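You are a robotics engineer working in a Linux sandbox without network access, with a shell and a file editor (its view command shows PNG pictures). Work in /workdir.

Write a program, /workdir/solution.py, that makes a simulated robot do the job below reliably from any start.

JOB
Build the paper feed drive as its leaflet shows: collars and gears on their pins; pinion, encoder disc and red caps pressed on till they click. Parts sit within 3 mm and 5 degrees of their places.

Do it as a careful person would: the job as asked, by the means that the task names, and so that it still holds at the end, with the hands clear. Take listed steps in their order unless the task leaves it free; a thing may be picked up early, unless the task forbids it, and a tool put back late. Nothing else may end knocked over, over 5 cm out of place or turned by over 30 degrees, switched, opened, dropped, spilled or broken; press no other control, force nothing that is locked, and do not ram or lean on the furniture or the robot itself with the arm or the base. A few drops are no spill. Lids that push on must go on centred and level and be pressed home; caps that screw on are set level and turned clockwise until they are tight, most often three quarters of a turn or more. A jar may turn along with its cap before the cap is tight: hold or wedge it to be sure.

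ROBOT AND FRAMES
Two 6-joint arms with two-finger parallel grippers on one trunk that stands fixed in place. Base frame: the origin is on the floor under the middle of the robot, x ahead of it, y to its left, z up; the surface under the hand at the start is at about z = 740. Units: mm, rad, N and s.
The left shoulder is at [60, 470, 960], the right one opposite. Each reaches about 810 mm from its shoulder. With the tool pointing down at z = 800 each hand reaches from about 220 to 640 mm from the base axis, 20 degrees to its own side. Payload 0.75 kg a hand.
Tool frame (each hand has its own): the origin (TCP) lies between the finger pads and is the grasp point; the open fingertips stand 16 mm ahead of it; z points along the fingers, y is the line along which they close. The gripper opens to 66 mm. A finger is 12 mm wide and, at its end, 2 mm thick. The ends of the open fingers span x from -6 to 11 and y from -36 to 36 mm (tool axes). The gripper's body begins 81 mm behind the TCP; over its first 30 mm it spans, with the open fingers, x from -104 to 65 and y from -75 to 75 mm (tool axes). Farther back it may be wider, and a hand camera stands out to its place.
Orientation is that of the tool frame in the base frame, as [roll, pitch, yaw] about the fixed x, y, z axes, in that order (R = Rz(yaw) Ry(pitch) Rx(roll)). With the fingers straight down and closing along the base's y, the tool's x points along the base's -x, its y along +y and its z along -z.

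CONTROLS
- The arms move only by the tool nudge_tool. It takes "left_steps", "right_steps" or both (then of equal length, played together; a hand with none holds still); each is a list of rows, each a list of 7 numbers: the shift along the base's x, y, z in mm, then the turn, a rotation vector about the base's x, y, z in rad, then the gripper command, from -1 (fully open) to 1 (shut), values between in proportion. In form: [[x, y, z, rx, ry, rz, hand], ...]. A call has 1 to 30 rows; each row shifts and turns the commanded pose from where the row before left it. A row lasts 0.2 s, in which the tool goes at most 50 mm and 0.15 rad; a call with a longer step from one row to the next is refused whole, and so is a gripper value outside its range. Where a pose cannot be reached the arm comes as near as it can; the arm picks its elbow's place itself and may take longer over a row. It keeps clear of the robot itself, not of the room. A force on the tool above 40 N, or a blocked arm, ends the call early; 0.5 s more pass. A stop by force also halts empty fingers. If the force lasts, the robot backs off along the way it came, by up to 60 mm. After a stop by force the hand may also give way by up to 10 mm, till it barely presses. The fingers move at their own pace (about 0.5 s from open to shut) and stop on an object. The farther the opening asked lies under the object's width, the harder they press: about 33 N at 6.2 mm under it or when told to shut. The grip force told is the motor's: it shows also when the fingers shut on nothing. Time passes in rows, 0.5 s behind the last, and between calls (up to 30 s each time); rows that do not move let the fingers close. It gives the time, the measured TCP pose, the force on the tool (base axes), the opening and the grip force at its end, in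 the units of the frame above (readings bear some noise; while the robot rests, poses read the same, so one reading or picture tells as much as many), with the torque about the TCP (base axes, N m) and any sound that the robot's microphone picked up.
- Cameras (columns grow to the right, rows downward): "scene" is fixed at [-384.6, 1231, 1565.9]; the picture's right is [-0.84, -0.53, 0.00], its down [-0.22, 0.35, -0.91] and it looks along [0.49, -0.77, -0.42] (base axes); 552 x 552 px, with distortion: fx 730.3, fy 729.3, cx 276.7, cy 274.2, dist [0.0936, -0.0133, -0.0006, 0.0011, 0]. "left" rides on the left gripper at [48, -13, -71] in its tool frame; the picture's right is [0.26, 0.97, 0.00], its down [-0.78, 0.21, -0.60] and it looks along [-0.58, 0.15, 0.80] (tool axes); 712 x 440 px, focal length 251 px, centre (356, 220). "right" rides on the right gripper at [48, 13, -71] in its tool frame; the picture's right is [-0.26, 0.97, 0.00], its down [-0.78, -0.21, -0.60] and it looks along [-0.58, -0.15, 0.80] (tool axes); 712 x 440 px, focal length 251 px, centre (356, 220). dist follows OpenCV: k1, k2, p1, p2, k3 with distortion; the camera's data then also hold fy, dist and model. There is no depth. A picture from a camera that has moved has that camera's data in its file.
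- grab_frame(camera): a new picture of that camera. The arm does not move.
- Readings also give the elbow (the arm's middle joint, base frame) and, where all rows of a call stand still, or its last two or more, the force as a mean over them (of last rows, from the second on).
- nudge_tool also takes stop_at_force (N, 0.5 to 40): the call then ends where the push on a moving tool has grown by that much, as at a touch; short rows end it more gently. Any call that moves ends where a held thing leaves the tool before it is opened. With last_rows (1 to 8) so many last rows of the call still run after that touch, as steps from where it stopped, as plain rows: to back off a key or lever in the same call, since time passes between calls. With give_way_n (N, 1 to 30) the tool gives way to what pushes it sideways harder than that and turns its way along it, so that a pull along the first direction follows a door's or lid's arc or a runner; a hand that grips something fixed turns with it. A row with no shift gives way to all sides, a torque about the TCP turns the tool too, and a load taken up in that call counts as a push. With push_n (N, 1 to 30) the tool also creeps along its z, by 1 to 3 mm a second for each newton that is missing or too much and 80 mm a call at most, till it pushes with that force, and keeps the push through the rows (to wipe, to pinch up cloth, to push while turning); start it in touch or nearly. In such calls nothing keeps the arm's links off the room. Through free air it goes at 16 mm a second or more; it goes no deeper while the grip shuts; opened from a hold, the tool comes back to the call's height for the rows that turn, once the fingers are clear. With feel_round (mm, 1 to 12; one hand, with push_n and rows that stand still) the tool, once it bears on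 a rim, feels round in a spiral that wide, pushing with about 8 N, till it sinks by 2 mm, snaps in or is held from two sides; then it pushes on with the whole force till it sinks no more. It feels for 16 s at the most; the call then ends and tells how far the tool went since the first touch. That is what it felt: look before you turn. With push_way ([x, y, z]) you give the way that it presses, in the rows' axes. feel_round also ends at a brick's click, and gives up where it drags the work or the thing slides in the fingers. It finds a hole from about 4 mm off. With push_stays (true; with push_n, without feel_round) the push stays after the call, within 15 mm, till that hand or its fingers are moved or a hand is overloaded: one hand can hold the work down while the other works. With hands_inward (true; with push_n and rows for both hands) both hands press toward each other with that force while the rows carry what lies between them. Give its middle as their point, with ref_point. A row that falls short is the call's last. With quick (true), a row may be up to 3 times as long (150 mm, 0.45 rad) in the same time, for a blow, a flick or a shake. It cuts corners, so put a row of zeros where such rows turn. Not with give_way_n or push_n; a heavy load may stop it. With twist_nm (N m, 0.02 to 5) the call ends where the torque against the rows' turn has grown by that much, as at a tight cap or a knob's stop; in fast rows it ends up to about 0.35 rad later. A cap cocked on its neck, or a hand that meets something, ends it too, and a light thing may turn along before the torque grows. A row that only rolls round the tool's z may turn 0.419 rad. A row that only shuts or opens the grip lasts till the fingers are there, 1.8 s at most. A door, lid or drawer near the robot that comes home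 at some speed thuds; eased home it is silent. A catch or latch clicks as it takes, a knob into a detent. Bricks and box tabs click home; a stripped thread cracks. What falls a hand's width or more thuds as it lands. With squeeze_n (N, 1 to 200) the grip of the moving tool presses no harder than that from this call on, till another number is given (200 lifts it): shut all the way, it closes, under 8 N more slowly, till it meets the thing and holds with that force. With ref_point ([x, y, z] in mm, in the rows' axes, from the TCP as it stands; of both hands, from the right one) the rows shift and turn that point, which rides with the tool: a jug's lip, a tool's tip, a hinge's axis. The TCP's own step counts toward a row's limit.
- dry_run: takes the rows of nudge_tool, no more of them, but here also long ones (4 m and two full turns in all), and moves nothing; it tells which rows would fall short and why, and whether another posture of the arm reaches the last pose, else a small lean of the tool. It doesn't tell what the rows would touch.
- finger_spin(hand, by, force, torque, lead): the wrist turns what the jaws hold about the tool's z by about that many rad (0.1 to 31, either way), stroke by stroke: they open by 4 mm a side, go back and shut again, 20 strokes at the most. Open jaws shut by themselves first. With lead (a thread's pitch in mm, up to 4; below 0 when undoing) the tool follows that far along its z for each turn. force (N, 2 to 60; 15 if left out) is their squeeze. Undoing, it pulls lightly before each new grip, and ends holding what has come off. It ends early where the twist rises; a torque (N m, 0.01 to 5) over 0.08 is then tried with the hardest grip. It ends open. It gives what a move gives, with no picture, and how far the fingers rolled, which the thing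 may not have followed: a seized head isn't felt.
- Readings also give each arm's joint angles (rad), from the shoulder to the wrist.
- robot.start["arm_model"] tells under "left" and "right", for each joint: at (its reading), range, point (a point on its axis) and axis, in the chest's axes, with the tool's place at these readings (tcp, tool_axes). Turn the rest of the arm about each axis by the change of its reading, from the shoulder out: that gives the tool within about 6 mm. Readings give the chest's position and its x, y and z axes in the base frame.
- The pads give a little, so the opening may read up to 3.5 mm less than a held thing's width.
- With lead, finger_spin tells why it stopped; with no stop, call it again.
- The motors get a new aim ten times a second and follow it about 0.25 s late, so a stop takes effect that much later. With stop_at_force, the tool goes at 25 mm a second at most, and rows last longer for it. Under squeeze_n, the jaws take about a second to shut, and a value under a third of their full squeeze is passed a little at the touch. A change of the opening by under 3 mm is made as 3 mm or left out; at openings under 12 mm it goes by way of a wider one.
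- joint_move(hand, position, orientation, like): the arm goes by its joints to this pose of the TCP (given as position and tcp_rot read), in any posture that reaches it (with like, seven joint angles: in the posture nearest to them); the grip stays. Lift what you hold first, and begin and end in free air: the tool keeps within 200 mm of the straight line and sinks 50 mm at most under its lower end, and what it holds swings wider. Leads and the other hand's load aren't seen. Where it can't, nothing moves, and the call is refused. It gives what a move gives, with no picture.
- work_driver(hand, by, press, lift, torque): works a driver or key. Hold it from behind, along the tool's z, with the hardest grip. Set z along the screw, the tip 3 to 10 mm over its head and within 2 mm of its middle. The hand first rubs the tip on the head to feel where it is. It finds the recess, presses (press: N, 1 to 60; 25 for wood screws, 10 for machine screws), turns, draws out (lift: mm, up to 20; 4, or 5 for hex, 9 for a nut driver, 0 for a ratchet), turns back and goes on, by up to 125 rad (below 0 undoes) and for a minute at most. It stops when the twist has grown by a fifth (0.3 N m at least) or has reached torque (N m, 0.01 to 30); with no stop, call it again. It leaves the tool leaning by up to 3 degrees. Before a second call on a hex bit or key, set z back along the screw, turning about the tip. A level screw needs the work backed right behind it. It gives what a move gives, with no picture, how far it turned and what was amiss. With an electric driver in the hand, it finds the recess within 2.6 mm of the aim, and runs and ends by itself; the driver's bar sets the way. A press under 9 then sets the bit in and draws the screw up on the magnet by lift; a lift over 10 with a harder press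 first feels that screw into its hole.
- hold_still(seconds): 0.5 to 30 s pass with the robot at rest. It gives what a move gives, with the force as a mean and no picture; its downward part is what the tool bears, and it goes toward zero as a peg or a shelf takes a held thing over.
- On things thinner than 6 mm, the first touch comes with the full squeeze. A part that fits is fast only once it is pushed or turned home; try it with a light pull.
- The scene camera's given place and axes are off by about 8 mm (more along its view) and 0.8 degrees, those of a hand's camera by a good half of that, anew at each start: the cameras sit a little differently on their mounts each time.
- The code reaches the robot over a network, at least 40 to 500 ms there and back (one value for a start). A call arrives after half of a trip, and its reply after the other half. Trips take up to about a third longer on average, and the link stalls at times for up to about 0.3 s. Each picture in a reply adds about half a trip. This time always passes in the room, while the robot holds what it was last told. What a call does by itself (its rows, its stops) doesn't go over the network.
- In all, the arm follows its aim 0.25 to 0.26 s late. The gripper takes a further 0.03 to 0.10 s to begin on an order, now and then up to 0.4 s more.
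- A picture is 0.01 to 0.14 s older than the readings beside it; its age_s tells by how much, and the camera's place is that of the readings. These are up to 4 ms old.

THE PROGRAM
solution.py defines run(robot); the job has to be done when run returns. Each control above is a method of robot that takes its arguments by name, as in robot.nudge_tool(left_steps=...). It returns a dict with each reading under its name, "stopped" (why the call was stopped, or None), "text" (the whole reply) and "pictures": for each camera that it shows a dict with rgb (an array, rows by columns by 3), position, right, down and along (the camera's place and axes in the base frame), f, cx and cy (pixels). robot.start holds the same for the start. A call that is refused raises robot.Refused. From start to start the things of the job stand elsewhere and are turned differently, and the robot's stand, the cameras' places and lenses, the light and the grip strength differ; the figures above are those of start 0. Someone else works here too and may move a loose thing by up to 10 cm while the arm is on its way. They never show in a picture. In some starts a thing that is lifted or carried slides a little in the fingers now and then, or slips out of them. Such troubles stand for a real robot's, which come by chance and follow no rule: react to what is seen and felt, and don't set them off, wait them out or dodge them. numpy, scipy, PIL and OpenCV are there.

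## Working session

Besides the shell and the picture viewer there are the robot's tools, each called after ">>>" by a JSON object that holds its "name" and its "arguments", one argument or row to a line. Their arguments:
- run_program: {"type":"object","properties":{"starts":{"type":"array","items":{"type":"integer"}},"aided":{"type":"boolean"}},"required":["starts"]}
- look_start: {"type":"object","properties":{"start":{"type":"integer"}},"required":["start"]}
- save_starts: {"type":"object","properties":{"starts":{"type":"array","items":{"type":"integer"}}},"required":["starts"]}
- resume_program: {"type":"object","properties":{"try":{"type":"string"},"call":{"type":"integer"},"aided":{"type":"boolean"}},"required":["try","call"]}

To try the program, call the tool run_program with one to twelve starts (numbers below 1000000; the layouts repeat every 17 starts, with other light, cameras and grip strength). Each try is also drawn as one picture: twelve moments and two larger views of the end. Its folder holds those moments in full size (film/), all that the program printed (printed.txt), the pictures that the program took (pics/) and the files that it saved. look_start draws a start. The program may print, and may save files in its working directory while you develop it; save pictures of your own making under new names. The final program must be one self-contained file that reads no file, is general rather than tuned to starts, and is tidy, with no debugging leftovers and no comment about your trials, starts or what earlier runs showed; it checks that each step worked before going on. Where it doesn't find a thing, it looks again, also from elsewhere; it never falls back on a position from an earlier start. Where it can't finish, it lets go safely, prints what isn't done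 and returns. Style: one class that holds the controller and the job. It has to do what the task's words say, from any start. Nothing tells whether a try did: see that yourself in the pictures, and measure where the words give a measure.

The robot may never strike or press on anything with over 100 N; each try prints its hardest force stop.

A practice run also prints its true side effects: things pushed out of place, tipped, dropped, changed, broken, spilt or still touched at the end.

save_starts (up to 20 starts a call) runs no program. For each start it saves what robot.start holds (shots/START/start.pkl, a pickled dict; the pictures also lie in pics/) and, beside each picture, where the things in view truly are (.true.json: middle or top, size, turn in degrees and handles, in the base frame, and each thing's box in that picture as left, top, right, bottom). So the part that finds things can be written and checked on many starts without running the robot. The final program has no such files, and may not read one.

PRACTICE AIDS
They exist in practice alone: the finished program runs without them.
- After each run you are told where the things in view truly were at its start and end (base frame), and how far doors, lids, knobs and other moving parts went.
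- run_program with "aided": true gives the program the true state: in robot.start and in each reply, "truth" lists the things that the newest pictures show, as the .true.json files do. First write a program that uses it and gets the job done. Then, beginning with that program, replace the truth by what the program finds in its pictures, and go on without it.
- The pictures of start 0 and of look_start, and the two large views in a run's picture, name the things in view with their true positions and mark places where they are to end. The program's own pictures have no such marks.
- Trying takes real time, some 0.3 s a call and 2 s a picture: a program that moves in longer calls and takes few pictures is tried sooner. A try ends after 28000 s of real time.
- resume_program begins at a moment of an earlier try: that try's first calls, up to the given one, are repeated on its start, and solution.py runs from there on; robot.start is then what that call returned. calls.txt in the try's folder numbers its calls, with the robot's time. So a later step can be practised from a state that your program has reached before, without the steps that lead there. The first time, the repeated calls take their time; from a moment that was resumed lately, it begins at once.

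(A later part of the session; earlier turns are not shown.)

```bash
cd /workdir && ls && wc -l core.py parts.py main.py exp.py && ls runs/030_start2006 && tail -60 runs/030_start2006/out.txt
```

```text
__pycache__
core.py
dbg.py
exp.py
lib.py
main.py
mk.py
old
parts.py
pics
runs
shots
solution.py
start0
tmp
  372 core.py
  384 parts.py
  874 main.py
   79 exp.py
 1709 total
calls.txt
film
film.png
out.txt
pics
printed.txt
solution.py
state.pk
views.pk
   | EVENT ['heard: snap']
      pushed 10 [-0.53  0.69 -1.22] F [ 1.9 -1.8 10.8] 11.8 load [-7.74 85.39 45.49] True
  threaded [ 0.82  0.8   1.26 -0.38  0.7  -2.34]
      moved [ 0.12  0.25 -0.39] F [ 5.5 -5.7 -1.3] load 
      miss l 10 [0.92 0.03 0.42] [ 2.9   0.77 -1.52]
   look#126 l 950 0.62 [0.16 0.24 0.54] [ 0.08 -0.02 -0.07]
    SEATED retaining cap -0.8 True
ADVANCE call 513
PLAN t=999 encoder disc [  0.07 -10.05  27.7 ] right 0.61 [-93.2  120.59   7.  ] lean 0.47 [ 1.02  1.12  0.77 -0.11  0.78 -2.88] None 0.0 
      miss l 17 [0.66 0.48 0.27] [-1.68 -0.82  3.17]
      miss r 22 [0.21 1.57 2.06] [ 6.57 -3.45  1.05]
   look#127 r 309 0.64 [ 1.4   0.79 -0.3 ] [ 0.2  -0.35  0.01]
      miss r 4 [-0.3  -0.88 -1.25] [-3.65  2.61 -2.77]
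   look#128 r 152 0.55 [ 0.43 -0.07  0.03] [ 0.03 -0.03 -0.07]
      miss r 4 [-0.47  0.3  -2.41] [ 1.16  2.85 -0.4 ]
      moved [0.33 1.39 0.98] F [ 0.  -1.1 -1.8] load 
   look#129 r 76 0.52 [ 0.19 -0.07 -0.12] [-0.01 -0.02 -0.03]
    held 12.9 0.67 [-0.15 -0.15 -0.13] [-0.    0.01] at [ 2.05 -0.09 12.36]
  thread motor
      miss r 17 [-0.97  1.31  0.31] [-1.61  1.53  4.07]
   look#130 r 515 0.63 [-1.33  0.13  0.07] [ 0.05  0.29 -0.09]
    held 12.5 0.48 [ 0.16  0.07 -0.07] [-0.02 -0.02] at [ 2.16 -0.17 12.49]
      miss r 3 [-0.28  0.17  2.53] [ 1.48 -2.98 -0.24]
      miss r 2 [-0.47 -0.23  1.53] [-2.19 -0.61  0.82]
      miss r 2 [-0.17  1.67  0.63] [4.63 0.29 0.09]
      miss r 2 [-0.18 -0.82 -0.47] [-3.98  5.4   0.78]
      moved [0.72 0.59 4.23] F [-9.3 -9.   1.4] load [ 0.23 -9.94 35.95]
      pushed 2.5 [ 0.04  0.15 -2.07] F [1.4 1.3 5.4] 12.5 load [ 0.15 -9.83 35.66] False
      moved [ 0.27  0.73 -0.23] F [ 4.   4.8 -2.5] load [-0.18 -9.82 43.5 ]
   look#131 r 503 0.59 [-0.09 -0.11 -0.03] [-0.01  0.06 -0.03]
    held 12.5 0.42 [-0.09  0.03 -0.06] [-0.03  0.01] at [ 2.05 -0.19 12.51]
      miss r 2 [ 0.15 -0.35  0.72] [-1.21  1.14  0.27]
      moved [0.18 1.14 2.11] F [ 1.   0.9 -1.1] load [-0.68 -9.7  33.85]
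      pushed 2.5 [-0.84  0.03 -4.06] F [0.4 0.1 5.4] 12.5 load [-0.77 -9.96 33.66] False
      moved [-0.02  0.53  1.47] F [3.8 4.  0.2] load [ 0.09 -9.53 29.18]
      pushed 4 [-0.43  0.11  0.96] F [3.9 3.9 7.9] 12.5 load [-0.39 -9.96 28.65] False
  threaded [ 0.78  0.88  1.14 -0.13  0.64 -2.86]
      moved [ 0.75 -0.   -1.36] F [ 9.2  9.3 -2.2] load 
      miss r 10 [-0.82 -0.62  0.65] [ 2.56  2.99 -1.76]
   look#132 r 978 0.58 [-0.1  -0.34  0.57] [-0.08 -0.04  0.04]
    SEATED encoder disc 2.3 False
  TOPPRESS
      miss r 9 [-0.97  1.93 -1.53] [ 2.58 -1.1   4.68]
   look#133 r 602 0.58 [0.57 1.17 0.63] [ 0.26 -0.15  0.18]
      miss r 4 [0.23 1.46 0.12] [-1.41 -3.39  3.52]
      miss r 2 [-1.27  0.36 -0.48] [-1.38  5.06  1.89]
      miss r 2 [-0.77 -0.14 -0.98] [-4.99  1.74  1.61]
      miss r 2 [-0.67 -0.04 -0.98] [-1.82  0.69  0.97]
      moved [ 0.77 -0.21  2.57] F [-6.2 -6.9 -1.7] load 
      pushed 2.5 [ 0.18 -0.75  0.19] F [2.4 2.1 5.5] 0.0 load  False
      pushed 6 [ 0.18 -0.74 -0.01] F [2.9 2.5 8.7] 0.0 load  False
      pushed 9 [-0.68 -2.09 -1.16] F [ 6.9  6.6 13.5] 0.0 load  False
   | EVENT ['heard: snap']
      pushed 11 [-0.48 -1.58 -1.56] F [ 8.4 10.7 17.1] 0.0 load  True
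      moved [ 0.59  0.28 -1.06] F [ 6.9  7.1 -2.1] load 
      miss r 9 [-0.71 -0.76  0.32] [-1.41  1.76  2.49]
   look#134 r 964 0.6 [-0.69 -1.25 -0.67] [-0.25  0.15 -0.06]
    SEATED encoder disc 0.6 True
      miss r 17 [-1.12 -0.02 -0.09] [-1.28 -3.1  -2.54]
END 1088.7 18
```

```bash
cd /workdir && cat main.py
```

```text
from parts import *
from collections import Counter
from itertools import product
from scipy.ndimage import maximum_filter1d
from scipy.spatial import cKDTree

WIDE_OPEN = 66
LEANS = (0.47, 0.33, 0.56, 0.18, 0.63)
QUARTER = np.pi / 2
BENT_ELBOW = 1.05  # with a straighter arm, joint friction reads as so much force that a firm push is stopped
# Ways to handle a fallen part: the lean of the fingers, its pitch when taken and its pitch when let go.
STANDING_UP = [(0.6, -QUARTER, -0.2), (0.5, -QUARTER, -0.28), (0.38, -QUARTER, -0.36),
               (-0.8, QUARTER, 0.22), (-0.65, QUARTER, 0.34)]
SHIFTING = [(lean, pitch, pitch) for lean in (0.45, 0.15, -0.15, -0.45) for pitch in (-QUARTER, QUARTER)]
MOVING = [(lean, 0.0, 0.0) for lean in (*LEANS, 0.0, -0.3)]
TIPPING = [(0.55, np.pi, -1.9), (0.4, np.pi, -2.0)]
# How far a held part may be from where it is thought to be: shifts and tilts, in its own axes.
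JUST_TAKEN, HELD, SLID = (2, 2, .5, .003, .003), (1, 1, .5, .01, .01), (3, 1, 3, .02, .12)
TRIAL_SHIFTS = ((-0.8, 0), (-1.3, 0), (-0.8, 0.9), (-0.8, -0.9), (-2.2, 0), (0.3, 0), (-1.5, 1.6), (-1.5, -1.6))
STATIONS = [(-70, 40), (-110, 190), (10, 200), (-110, 320), (30, 330)]


def raised(pose, height):
    return frame(None, UP * height) @ pose


def grip_width(kind):
    return 2 * KINDS[kind].tiers[-1][0] - 1.2


def stroke(kind, room=10):
    """The openings between which the fingers close on a part."""
    return grip_width(kind) + room, grip_width(kind) + 1


def hold_of(kind, lean, pitch=0.0):
    """The pose in the tool frame of a part that is taken with this lean; it stands, lies or is upside down."""
    axes = tool_axes(0.0, lean).T
    tips = np.array([5.0 - 2.0 * np.clip(lean / 0.4, -1, 1), 0, 13])
    if abs(np.sin(pitch)) > 0.5:
        foot = [-7.3 * np.sign(pitch), 0, KINDS[kind].tiers[0][0] - 3.8]
    else:
        foot = [0, 0, height_of(kind) * (abs(pitch) > 1) - KINDS[kind].grip]
    return frame(axes @ about(1, pitch), tips + axes @ foot)


def footing(kind, hold, pitch):
    """The pose in the tool frame of the ground under a held part when that is pitched by this much."""
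    axes, points = hold[:3, :3] @ about(1, -pitch), points_of(Record(kind=kind, pose=hold))
    middle, tips = carry(hold, UP * height_of(kind) / 2), np.array(FINGER_HULLS[0])[:2]
    lowest = min((points @ axes[:, 2]).min(), (tips @ axes[:, 2]).min() - 0.3)
    return frame(axes, middle + axes[:, 2] * (lowest - middle @ axes[:, 2]))


def posed(kind, middle, heading, pitch):
    axes = about(2, heading) @ about(1, pitch)
    return frame(axes, middle - axes[:, 2] * height_of(kind) / 2)


def end_for_end(part):
    return part.pose @ frame(about(1, np.pi), UP * height_of(part.kind))


def release_place(seat):
    """Where the fingers may let a part go: low on the plate the other pins are in their way."""
    return seat + UP * 6 * (seat[2] < 15)


def effort_for(kind):
    return 3.0 if kind in FIRM_FITS else 1.0


def heading_of(tool):
    return np.arctan2(tool[0, 1], -tool[1, 1])


def ground_of(part):
    return np.array([*middle_of(part)[:2], points_of(part)[:, 2].min()])


def points_of(part):
    return carry(part.pose, np.vstack(skins(part.kind)))


class Job:
    """Controls both arms and does the job. Poses are in the board frame, except an arm's "read" and "aim"."""

    def __init__(self, robot):
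        self.robot = robot
        self.arms = [self.start_arm(hand) for hand in SIDE]
        self.busy = self.arms[0]    # the arm that moved last
        self.fitted = []            # parts on their pins, in the leaflet's order
        self.loose = []             # parts that lie about
        self.last_seen = None       # where a part went missing
        self.sought = Counter()     # parts that the last survey did not find
        self.fallen = set()         # kinds of which a part has fallen over
        self.released = None        # the arm and pose that let a part go on its pin, until it is seen there
        self.clicked = False

    # ------------------------------------------------------------ moving

    def start_arm(self, hand):
        """What is known of an arm: its readings, the command it follows, and the errors of both."""
        arm = Record(hand=hand, grip=-1.0, load=None, away=False, white=np.zeros(3))
        self.note(arm, self.robot.start)
        arm.aim, arm.give = self.resting_aim(arm), np.ones(7)
        arm.give_doubt = np.diag(np.array([1.5, 1.5, 2, .004, .004, .005, .15, .3, .12, .2, .3, .3, .3]) ** 2)
        mount = camera_mount(hand)
        arm.mount = inv(align(make_view(self.robot.start["pictures"][hand]), lambda eye: finger_outline(arm.opening),
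                              inv(mount), mount[:3, 3], [4, 4, 4, .005, .005, .005], search=45).pose)
        arm.state, arm.doubt, arm.looked = np.zeros(10), None, inverse(hand, arm.read)
        return arm

    def resting_aim(self, arm):
        """The command that an arm follows at the start and after a stop: one that just bears its weight."""
        q = inverse(arm.hand, arm.read)
        return forward(arm.hand, q + 0.88 * sag_and_slack(arm.hand, q)[0])[0]

    def note(self, arm, reply):
        axes = Rotation.from_euler("xyz", reply[arm.hand + "_tcp_rot"]).as_matrix()
        arm.read, arm.opening = frame(axes, reply[arm.hand + "_position"]), reply[arm.hand + "_grip_width"]

    def board(self, arm):
        """The board's pose in the base frame. The state holds six joint offsets, then its place and yaw."""
        return frame(about(2, arm.state[9]), arm.state[6:9])

    def pose_at(self, arm, q):
        return inv(self.board(arm)) @ forward(arm.hand, q + arm.state[:6])[0]

    def tool(self, arm):
        """Where the tool truly is, in the board frame."""
        return self.pose_at(arm, inverse(arm.hand, arm.read))

    def joints(self, arm, pose):
        return inverse(arm.hand, self.board(arm) @ pose) - arm.state[:6]

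    def send(self, arm, aims):
        """Commands one pose for each row; tells whether the robot stopped short."""
        self.busy = arm
        for first in range(0, len(aims), 30):
            rows = []
            for aim in aims[first:first + 30]:
                rows.append([*map(float, step_of(aim @ inv(arm.aim), arm.aim[:3, 3])), arm.grip])
                arm.aim = aim
            reply = self.robot.nudge_tool(**{arm.hand + "_steps": rows})
            self.note(arm, reply)
            self.clicked |= "snap" in reply["text"] or "click" in reply["text"]
            if reply["stopped"]:
                arm.aim = self.resting_aim(arm)
                arm.give_doubt[:6, :6] += np.diag(np.array([4, 4, 6, .01, .01, .01]) ** 2)
            if arm.load is not None and arm.opening < grip_width(arm.load.kind) - 4:
                kind, arm.load, self.last_seen = arm.load.kind, None, self.tool(arm)[:3, 3]
                self.fallen.add(kind)
                raise RuntimeError(f"the {kind} slipped out of the fingers")
            if reply["stopped"]:
                return True
        return False

    def timed(self, arm, corners, pace):
        """Poses along a path through joint space, one for each row, slow at both ends."""
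        fine = np.vstack([np.linspace(a, b, 2 + int(np.abs(b - a).max() / 0.1)) for a, b in zip(corners, corners[1:])])
        poses = [forward(arm.hand, q)[0] for q in fine]
        steps = np.array([step_of(b @ inv(a), a[:3, 3]) for a, b in zip(poses, poses[1:])])
        length = np.r_[0, np.cumsum(np.maximum(np.linalg.norm(steps[:, :3], axis=1),
                                               290 * np.linalg.norm(steps[:, 3:], axis=1)) + 1e-6)]
        strides = []
        while sum(strides) < length[-1]:
            count = len(strides) + 1
            strides = [min(pace, 15.0 * (i + 1), 3.5 * (count - i) ** 1.5) for i in range(count)]
        marks = np.cumsum(strides) * length[-1] / sum(strides)
        return [forward(arm.hand, [np.interp(mark, length, column) for column in fine.T])[0] for mark in marks]

    def aim_for(self, arm, q, way=0.0):
        """The joint command that holds the arm at q, having come there moving the given way."""
        sag, slack = sag_and_slack(arm.hand, q)
        return q + arm.give[0] * sag + way * arm.give[1:] * slack

    def drive(self, arm, legs, pace=38.0, free=True):
        """Moves through legs of joint angles, slowing between them; a free move also refines the arm's model."""
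        q, last, aims = inverse(arm.hand, arm.read), inverse(arm.hand, arm.aim), []
        for leg in legs:
            corners = []
            for goal in leg:
                change, way = goal - q, np.clip((goal - q) / CREEP, -1, 1)
                corners += [self.aim_for(arm, q, way), self.aim_for(arm, goal, way)]
                q = goal
            aims += self.timed(arm, [last, corners[0]], 38.0)[:-1] if np.abs(corners[0] - last).max() > 0.045 else []
            aims += [forward(arm.hand, corners[0])[0]] + self.timed(arm, corners, pace)
            last = corners[-1]
        arm.away = False
        stopped = self.send(arm, aims + [aims[-1], forward(arm.hand, self.aim_for(arm, q))[0]])
        if free and stopped:
            raise RuntimeError(f"the {arm.hand} arm was stopped on its way")
        if free:
            self.learn(arm, q, change, way, len(aims))

    def learn(self, arm, goal, change, way, rows):
        """Corrects the assumed command, sag and friction by how far a move fell short (a Kalman update)."""
        (pose, slope), (sag, slack) = forward(arm.hand, goal), sag_and_slack(arm.hand, goal)
        miss = slope @ (goal - inverse(arm.hand, arm.read))
        effect = np.c_[-np.eye(6, 3), -np.vstack([np.zeros((3, 3)), pose[:3, :3]]), slope @ sag, slope * way * slack]
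        stuck = slope * (0.0007 + 1.5 * slack * np.exp(-np.abs(change) / 0.003))
        arm.give_doubt[:6, :6] += np.diag(JITTER ** 2) * 0.015 * rows
        spread = effect @ arm.give_doubt @ effect.T + np.diag(JITTER ** 2) + stuck @ stuck.T
        surprise = max(1.0, miss @ np.linalg.solve(spread, miss) / 25)
        gain = arm.give_doubt @ effect.T @ np.linalg.inv(spread * surprise)
        step = gain @ miss
        arm.give_doubt -= gain @ effect @ arm.give_doubt
        if surprise > 3:
            unexplained = np.linalg.solve(effect[:, :6], miss)
            arm.give_doubt[:6, :6] += np.outer(unexplained, unexplained)
        arm.give = np.clip(arm.give + step[6:], 0.4, 1.8)
        arm.aim = frame(arm.aim[:3, :3] @ turn(step[3:6]), arm.aim[:3, 3] + step[:3])

    def move(self, arm, pose, pace=38.0, free=True):
        """Moves the tool straight to a nearby pose in the board frame."""
        start = self.tool(arm)
        step = step_of(pose @ inv(start), start[:3, 3])
        shares = np.linspace(0, 1, 2 + int(np.linalg.norm(step[:3]) / 25))[1:]
        leg = [self.joints(arm, shifted(share * step, start[:3, 3]) @ start) for share in shares]
        self.drive(arm, [leg], pace, free)

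    def travel(self, arm, pose):
        """Goes up as far as is needed to pass over everything, across, and straight down to the pose."""
        start, obstacles = self.tool(arm), self.obstacles()
        a, b = self.joints(arm, start), self.joints(arm, pose)
        count = 2 + int(max(np.linalg.norm((pose - start)[:3, 3]) / 25, np.abs(b - a).max() / 0.2))
        stations = [self.pose_at(arm, q) for q in np.linspace(a, b, count)]
        opening, heights = max(arm.opening, 33 * (1 - arm.grip)), []
        for station, height in zip(stations, np.linspace(start[2, 3], pose[2, 3], count)):
            while height < 260 and self.clearance(arm, raised(station, height - station[2, 3]), opening, obstacles,
                                                  arm.load, floor=20) < 14:
                height += 4
            heights.append(height)
        level = np.minimum(np.maximum.accumulate(heights), np.maximum.accumulate(heights[::-1])[::-1])
        level = np.minimum(maximum_filter1d(level, 3), max(heights))
        across = [self.joints(arm, raised(station, z - station[2, 3])) for station, z in zip(stations, level)]
        legs = [across[1:]]
        if level[0] > start[2, 3] + 3:
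            legs.insert(0, [self.joints(arm, raised(start, (level[0] - start[2, 3]) / 2)), across[0]])
        if level[-1] > pose[2, 3] + 0.5:
            legs.append([self.joints(arm, raised(pose, (level[-1] - pose[2, 3]) / 2)), b])
        self.drive(arm, legs)

    def settle(self, arm, pose, tolerance):
        """Moves to a nearby pose, again and again until the tool lies closely above or on it."""
        for _ in range(4):
            self.move(arm, pose, pace=12)
            if np.linalg.norm((self.tool(arm) - pose)[:3, 3] * [1, 1, 0.5]) < tolerance:
                break

    def push(self, arm, pose, force, sway=0.0):
        """Bears down with a force, over or under a pose: each joint's aim lies off by its torque.

        Swaying that force outward and inward by some share of it frees a part that jams on its pin.
        """
        q = self.joints(arm, raised(pose, (self.tool(arm) - pose)[2, 3]))
        tool, slope = forward(arm.hand, q)
        outward = unit((tool[:3, 3] - shoulder(arm.hand)) * [1, 1, 0])
        resting, aims = self.aim_for(arm, q, np.clip(-force * slope[2] / 200, -1, 1)), [arm.aim]
        for share in (0, sway, -sway, 0) if sway else (0,):
            aim = resting + force * (share * outward - UP) @ slope[:3] / STIFFNESS
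            aims += self.timed(arm, [inverse(arm.hand, aims[-1]), aim], 8)
            aims += aims[-1:] * 2
        self.send(arm, aims[1:])

    def ease(self, arm):
        """Takes the force off and leaves the tool where it is."""
        eased = self.aim_for(arm, inverse(arm.hand, arm.read))
        self.send(arm, self.timed(arm, [inverse(arm.hand, arm.aim), eased], 15))

    def set_grip(self, arm, opening):
        arm.grip = float(np.clip(1 - opening / 33, -1, 1))
        self.send(arm, [arm.aim])

    # ------------------------------------------------------------ room to move

    def obstacles(self, but=None):
        return np.vstack([furniture()] + [points_of(part) for part in self.fitted + self.loose if part is not but])

    def clearance(self, arm, pose, opening, obstacles, load=None, floor=None):
        """How far the hand and its load stay from the obstacles, from the robot's stand and from a floor."""
        solids = hand_solids(*np.rint(np.atleast_1d(opening))) + ([] if load is None else [load.solid])
        near = carry(inv(pose), obstacles[np.linalg.norm(obstacles - carry(pose, [-20, 0, -60]), axis=1) < 150])
        gaps = [(near @ solid.equations[:, :3].T + solid.equations[:, 3]).max(axis=1).min(initial=50)
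                for solid in solids]
        corners = carry(pose, np.vstack([solid.points for solid in solids]))
        body = carry(pose, np.vstack([solid.points for solid in solids[2:4]]))
        gaps += [(body[:, 2] - PLATE_TOP * on_plate(body, 15)).min() - 4,
                 50 if floor is None else corners[:, 2].min() - floor]
< truncated lines 291-592 >
...ised(pose, 42))
        for height in (16, 2.5):
            view = self.look(arm)
            self.scan(arm, view)
            seen = fit_part(view, kind, part.pose)
            lying = fit_lying(view, seen) if upright(part) else seen
            if lying.score > max(seen.score + 0.1, 0.66):
                part.pose = lying.pose
                raise RuntimeError(f"the {kind} lies on its side")
            if seen.score < 0.55 or not any(part is other for other in self.loose):
                self.doubt_part(part, f"the {kind} is no longer where it was")
            pose, part.pose = seen.pose @ inv(part.pose) @ pose, seen.pose
            gap = self.clearance(arm, pose, (arm.opening, width + 1), self.obstacles(part))
            if gap < -1 or strain(self.joints(arm, pose)) > 1.6:
                raise RuntimeError(f"there is no room to take the {kind} this way")
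            self.settle(arm, raised(pose, height), 1.2 + 0.15 * height)
        self.move(arm, pose, pace=8, free=False)
        self.set_grip(arm, 0)
        tool = self.tool(arm)
        load = Record(kind=kind, pose=inv(tool) @ posed(kind, middle_of(part), heading_of(tool), pitch), reversed=False)
        if abs(arm.opening - width) > 3 or self.fit_load(arm, load, self.look(arm), JUST_TAKEN) < 0.36:
            self.doubt_part(part, f"the fingers did not close on the {kind}")
        arm.load, self.loose = load, [other for other in self.loose if other is not part]

    def doubt_part(self, part, why):
        part.sure, self.last_seen = False, middle_of(part)
        raise RuntimeError(why)

    def fit_load(self, arm, load, view, doubt=HELD):
        """Measures how a part sits between the fingers, allowing that it may have slid; gives the fit's support."""
        fit = fit_held(view, load, arm.mount, arm.opening, doubt)
        if fit.support < 0.45:
            slid = fit_held(view, load, arm.mount, arm.opening, SLID)
            fit = slid if slid.support > fit.support + 0.22 else fit
        if fit.support > 0.36:
            load.pose = arm.mount @ fit.pose
        load.solid = ConvexHull(points_of(load))
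        return fit.support

    def load_at(self, arm):
        return carry(self.tool(arm), arm.load.pose[:3, 3])

    def holding(self, arm, place, like):
        """The tool pose, headed like another one, that has the held part upright at a place."""
        return frame(about(2, heading_of(like)), place) @ inv(arm.load.pose)

    def let_go(self, arm, room):
        """Opens the fingers by some room and lifts them off."""
        width, arm.load = arm.opening if arm.load is None else grip_width(arm.load.kind), None
        self.set_grip(arm, width + room)
        self.move(arm, raised(self.tool(arm), 12), pace=8, free=False)

    def set_down(self, arm, spot, heading, pitch):
        """Puts the held part on a free spot of the mat, pitched by so much; it then tips to its nearest rest."""
        kind, ground = arm.load.kind, frame(about(2, heading), spot)
        self.travel(arm, raised(ground @ inv(footing(kind, arm.load.pose, pitch)), 30))
        view = self.look(arm)
        self.fit_load(arm, arm.load, view)
        self.scan(arm, view)
        pose = ground @ inv(footing(kind, arm.load.pose, pitch))
        if self.clearance(arm, pose, arm.opening + 10, self.obstacles(), arm.load) < 1:
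            raise RuntimeError(f"there is no room to set the {kind} down")
        self.settle(arm, raised(pose, 5), 2.5)
        self.move(arm, raised(pose, -2), pace=4, free=False)
        rest = QUARTER * round(pitch / QUARTER)
        middle = carry(self.tool(arm) @ arm.load.pose, UP * height_of(kind) / 2)
        middle[2] = KINDS[kind].tiers[0][0] if abs(rest) == QUARTER else height_of(kind) / 2
        part = Record(kind=kind, pose=posed(kind, middle, heading, rest + np.pi * arm.load.reversed), sure=pitch == 0)
        self.loose.append(part)
        self.last_seen = middle
        self.let_go(arm, 10)
        self.move(arm, raised(self.tool(arm), 45))
        self.scan(arm, self.look(arm))
        return part

    def sink(self, arm, goal, like):
        """Lowers the held part along its pin by short ways, with a light straight push where it sticks."""
        pushes, stride = [2.5, 4.0], 8.0
        while self.load_at(arm)[2] > goal[2] + 2.5:
            level = self.load_at(arm)[2]
            target = max(goal[2], level - stride)
            self.move(arm, self.holding(arm, [*goal[:2], target], like), pace=6, free=False)
            place, stride = self.load_at(arm), 16.0
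            if place[2] > (level + target) / 2 and place[2] > goal[2] + 2.5:
                if not pushes or np.linalg.norm((place - goal)[:2]) > 3:
                    break
                self.push(arm, self.holding(arm, goal, like), pushes.pop(0))
                stride = 8.0

    def thread(self, arm, pin, seat):
        """Lowers the held part lightly onto a pin, from slightly different places until it slides down; presses it."""
        kind, top = arm.load.kind, np.array([*PINS[pin][:2], PLATE_TOP + PINS[pin][2] + 1.5])
        obstacles, opening, outward = self.obstacles(), grip_width(kind) + 7, about(2, self.bearing(arm, top))
        lowest, deep = release_place(seat), max(top[2] - 9, seat[2] + 5)
        _, like = self.best_pose(arm, arm.load.pose, lowest, opening, obstacles, effort=effort_for(kind))
        self.travel(arm, self.holding(arm, top + UP * 12, like))
        for attempt, shift in enumerate(TRIAL_SHIFTS):
            self.fit_load(arm, arm.load, self.look(arm), SLID if attempt == 5 else HELD)
            pose = self.holding(arm, lowest, like)
            if self.clearance(arm, pose, arm.opening, obstacles) < 0 or strain(self.joints(arm, pose)) > 1.6:
                raise RuntimeError(f"the {kind} has shifted too far in the fingers")
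            aim = self.holding(arm, top + outward[:, :2] @ shift, like)
            self.settle(arm, raised(aim, 3), 0.9)
            self.move(arm, raised(aim, -6), pace=4, free=False)
            if 1.5 < top[2] - self.load_at(arm)[2] < 4.5:
                self.push(arm, self.holding(arm, top, like), 2.5)
            if top[2] - self.load_at(arm)[2] > 4.0:
                goal = seat + UP * (kind not in PRESS_FITS)
                while (goal[2] < lowest[2] + 9
                       and self.clearance(arm, self.holding(arm, goal, like), opening, obstacles) < 1.5):
                    goal = goal + 2 * UP
                self.sink(arm, goal, like)
                on_pin = self.load_at(arm)[2] < deep and np.linalg.norm((self.load_at(arm) - top)[:2]) < 3.5
                if on_pin and goal[2] == seat[2]:
                    self.press(arm, self.holding(arm, seat, like), (4,) if kind in FIRM_FITS else (7, 10, 13, 16))
                if self.clicked or on_pin and self.load_at(arm)[2] < deep + 1:
                    return
            self.move(arm, raised(aim, 6), pace=12, free=False)
        arm.load.reversed = self.may_be_reversed(kind) and not KINDS[kind].bored
        raise RuntimeError(f"the {kind} would not go onto its pin")

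    def may_be_reversed(self, kind):
        """Both ends of some parts look alike: after a fall, only trying one tells which way up it is."""
        return kind in self.fallen and len(KINDS[kind].tiers) == 1

    def press(self, arm, pose, forces, sway=0.0):
        """Pushes down at a pose, harder and harder, until something clicks or the tool slides or backs off."""
        for force in forces:
            off = (self.tool(arm) - pose)[:3, 3]
            if self.clicked or np.hypot(*off[:2]) > 4.5 or off[2] > 8:
                break
            self.push(arm, pose, force, sway * (force > 7))
        self.ease(arm)

    def press_on_top(self, arm, part, height, forces):
        """Presses a part down its pin with the fingertips, on both sides of the pin if that stands out."""
        top, choices = part.pose[:3, 3] + UP * (height + height_of(part.kind)), []
        obstacles = self.obstacles(part)
        obstacles = obstacles[np.linalg.norm((obstacles - top)[:, :2], axis=1) > PIN_RADIUS + 1]
        for lean in (*LEANS, 0.7):
            tips = frame(tool_axes(0.0, lean).T, FINGER_HULLS[0][1])
            cost, pose = self.best_pose(arm, tips, top, 15, obstacles, effort=effort_for(part.kind))
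            choices.append((cost + 0.3 * lean, pose))
        pose = min(choices, key=lambda choice: choice[0])[1]
        arm.grip = 1 - 14 / 33
        self.travel(arm, raised(pose, 16))
        self.look(arm)
        self.settle(arm, raised(pose, 3.5), 0.9)
        self.set_grip(arm, 2 * PIN_RADIUS + 1.5 if KINDS[part.kind].bored else 0)
        self.move(arm, raised(pose, -2), pace=4, free=False)
        self.press(arm, pose, forces, sway=0.25)
        self.let_go(arm, 7)

    def inspect(self, arm, part, pin, like):
        """How high over its seat a part sits, or None if it is not on its pin; a second look is from elsewhere."""
        self.travel(arm, frame(like[:3, :3], part.pose[:3, 3] + UP * 75 - 65 * about(2, heading_of(like))[:, 0]))
        view = self.look(arm)
        height = height_on_pin(view, part, pin, self.fitted[:-1])
        if height is None or height > 3.5:
            self.travel(arm, self.viewpoint(arm, middle_of(part), 140, 0.6)[1])
            view = self.look(arm)
            height = height_on_pin(view, part, pin, self.fitted[:-1])
        self.scan(arm, view)
        return height

    def mount(self, arm, pin, seat):
        """Puts the held part on its pin and lets go; one that slips out over the pin may have slid down it."""
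        self.clicked = False
        try:
            self.thread(arm, pin, seat)
        except RuntimeError as trouble:
            if arm.load is not None or np.linalg.norm((self.tool(arm)[:3, 3] - seat)[:2]) > 15:
                raise
            print(trouble)
        self.released = arm, self.tool(arm)
        self.let_go(arm, 7)

    def confirm(self, arm, like, kind, pin, seat):
        """Counts a part as fitted once it is seen at its seat, pressing it home first if need be."""
        part, height = Record(kind=kind, pose=frame(None, seat), home=False), None
        self.call_on(arm)
        self.fitted.append(part)
        try:
            height = self.drive_home(arm, part, pin, like)
        except RuntimeError as trouble:
            print(trouble)
        if height is None or height > 3.5:
            self.fitted.pop()
            self.last_seen = seat
            raise RuntimeError(f"the {kind} does not sit on its pin")
        self.released, part.home = None, self.clicked or kind not in PRESS_FITS
        if not part.home and self.may_be_reversed(kind):
            self.loose.append(Record(kind=kind, pose=end_for_end(self.fitted.pop()), sure=True))

    def drive_home(self, arm, part, pin, like):
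        """Inspects a part on its pin, pressing on its top while it is not home; gives its height over the seat."""
        clicks, height = part.kind in PRESS_FITS, self.inspect(arm, part, pin, like)
        for _ in range(2 if self.may_be_reversed(part.kind) else 5):
            if height is None or height < 3.5 and (self.clicked or not clicks):
                break
            self.press_on_top(arm, part, max(height, 0), (2.5, 6, 9, 11, 13, 16, 19, 22) if clicks else (2.5, 5, 8))
            height = self.inspect(arm, part, pin, like)
        return height

    def recover(self, arm):
        """Brings a hand into the free, empty, after something went wrong."""
        if arm.doubt is None:
            return
        if arm.load is None and arm.grip > 0.9:
            self.set_grip(arm, arm.opening + 10)
        tool = self.tool(arm)
        if tool[2, 3] < 75:
            self.move(arm, raised(tool, 80 - tool[2, 3]), pace=12, free=False)
        self.move(arm, raised(self.tool(arm), 10), pace=12)
        if arm.load is not None:
            kind, choices = arm.load.kind, []
            for spot, pitch in product(self.free_spots(arm.load)[:14], (0.0, -0.25, 0.25, -QUARTER, QUARTER)):
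                ground = footing(kind, arm.load.pose, pitch)
                cost, pose = self.best_pose(arm, ground, spot, arm.opening + 14, self.obstacles())
                choices.append((cost + np.linalg.norm(spot) / 600 + 0.5 * abs(pitch), spot, heading_of(pose), pitch))
            self.set_down(arm, *min(choices, key=lambda choice: choice[0])[1:]).sure = False

    # ------------------------------------------------------------ the job

    def advance(self, failures):
        """Makes one move toward the leaflet's next step."""
        kind, pin, level = LEAFLET[len(self.fitted)]
        seat = np.array([*PINS[pin][:2], PLATE_TOP + level])
        if self.arms[1].doubt is None:
            self.call_on(self.arms[1])
        if kind in self.missing() or self.missing() - self.sought:
            self.survey(210 - 30 * (failures % 3), 0.3 * (failures % 2))
        self.sought = self.missing()
        if self.arms[0].doubt is None:
            self.call_on(self.arms[0])
        released, self.released = self.released, None
        if released is not None and kind in self.missing():
            self.confirm(*released, kind, pin, seat)
            return
        plan = self.plan(kind, seat)
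        if not upright(plan.part):
            self.fallen.add(plan.part.kind)
        self.take(plan.arm, plan.part, plan.pose, plan.pitch)
        if plan.spot is None:
            self.mount(plan.arm, pin, seat)
            self.confirm(*self.released, kind, pin, seat)
        else:
            self.set_down(plan.arm, plan.spot, plan.heading, plan.pitch_after)

    def build(self):
        for arm in self.arms:
            self.park(arm)
        moves, failures, troubled = 0, 0, False
        while len(self.fitted) < len(LEAFLET) and moves < 20 and failures < 10:
            done = len(self.fitted)
            try:
                if troubled:
                    self.recover(self.busy)
                troubled = False
                self.advance(failures)
            except Exception as trouble:
                print(trouble)
                troubled = True
            moves, failures = (0, 0) if len(self.fitted) > done else (moves + 1, failures + troubled)
        self.finish(troubled)

    def finish(self, troubled):
        """Leaves the hands empty and clear, and tells what is not done."""
        for _ in range(3):
            try:
                if troubled:
                    self.recover(self.busy)
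                for arm in sorted(self.arms, key=lambda arm: arm is not self.busy):
                    self.park(arm)
                break
            except Exception as trouble:
                print(trouble)
                troubled = True
        for step, (kind, pin, _) in enumerate(LEAFLET):
            if step >= len(self.fitted):
                print(f"not done: the {kind} is not on the {pin} pin")
            elif not self.fitted[step].home:
                print(f"not done: the {kind} on the {pin} pin has not clicked")
```

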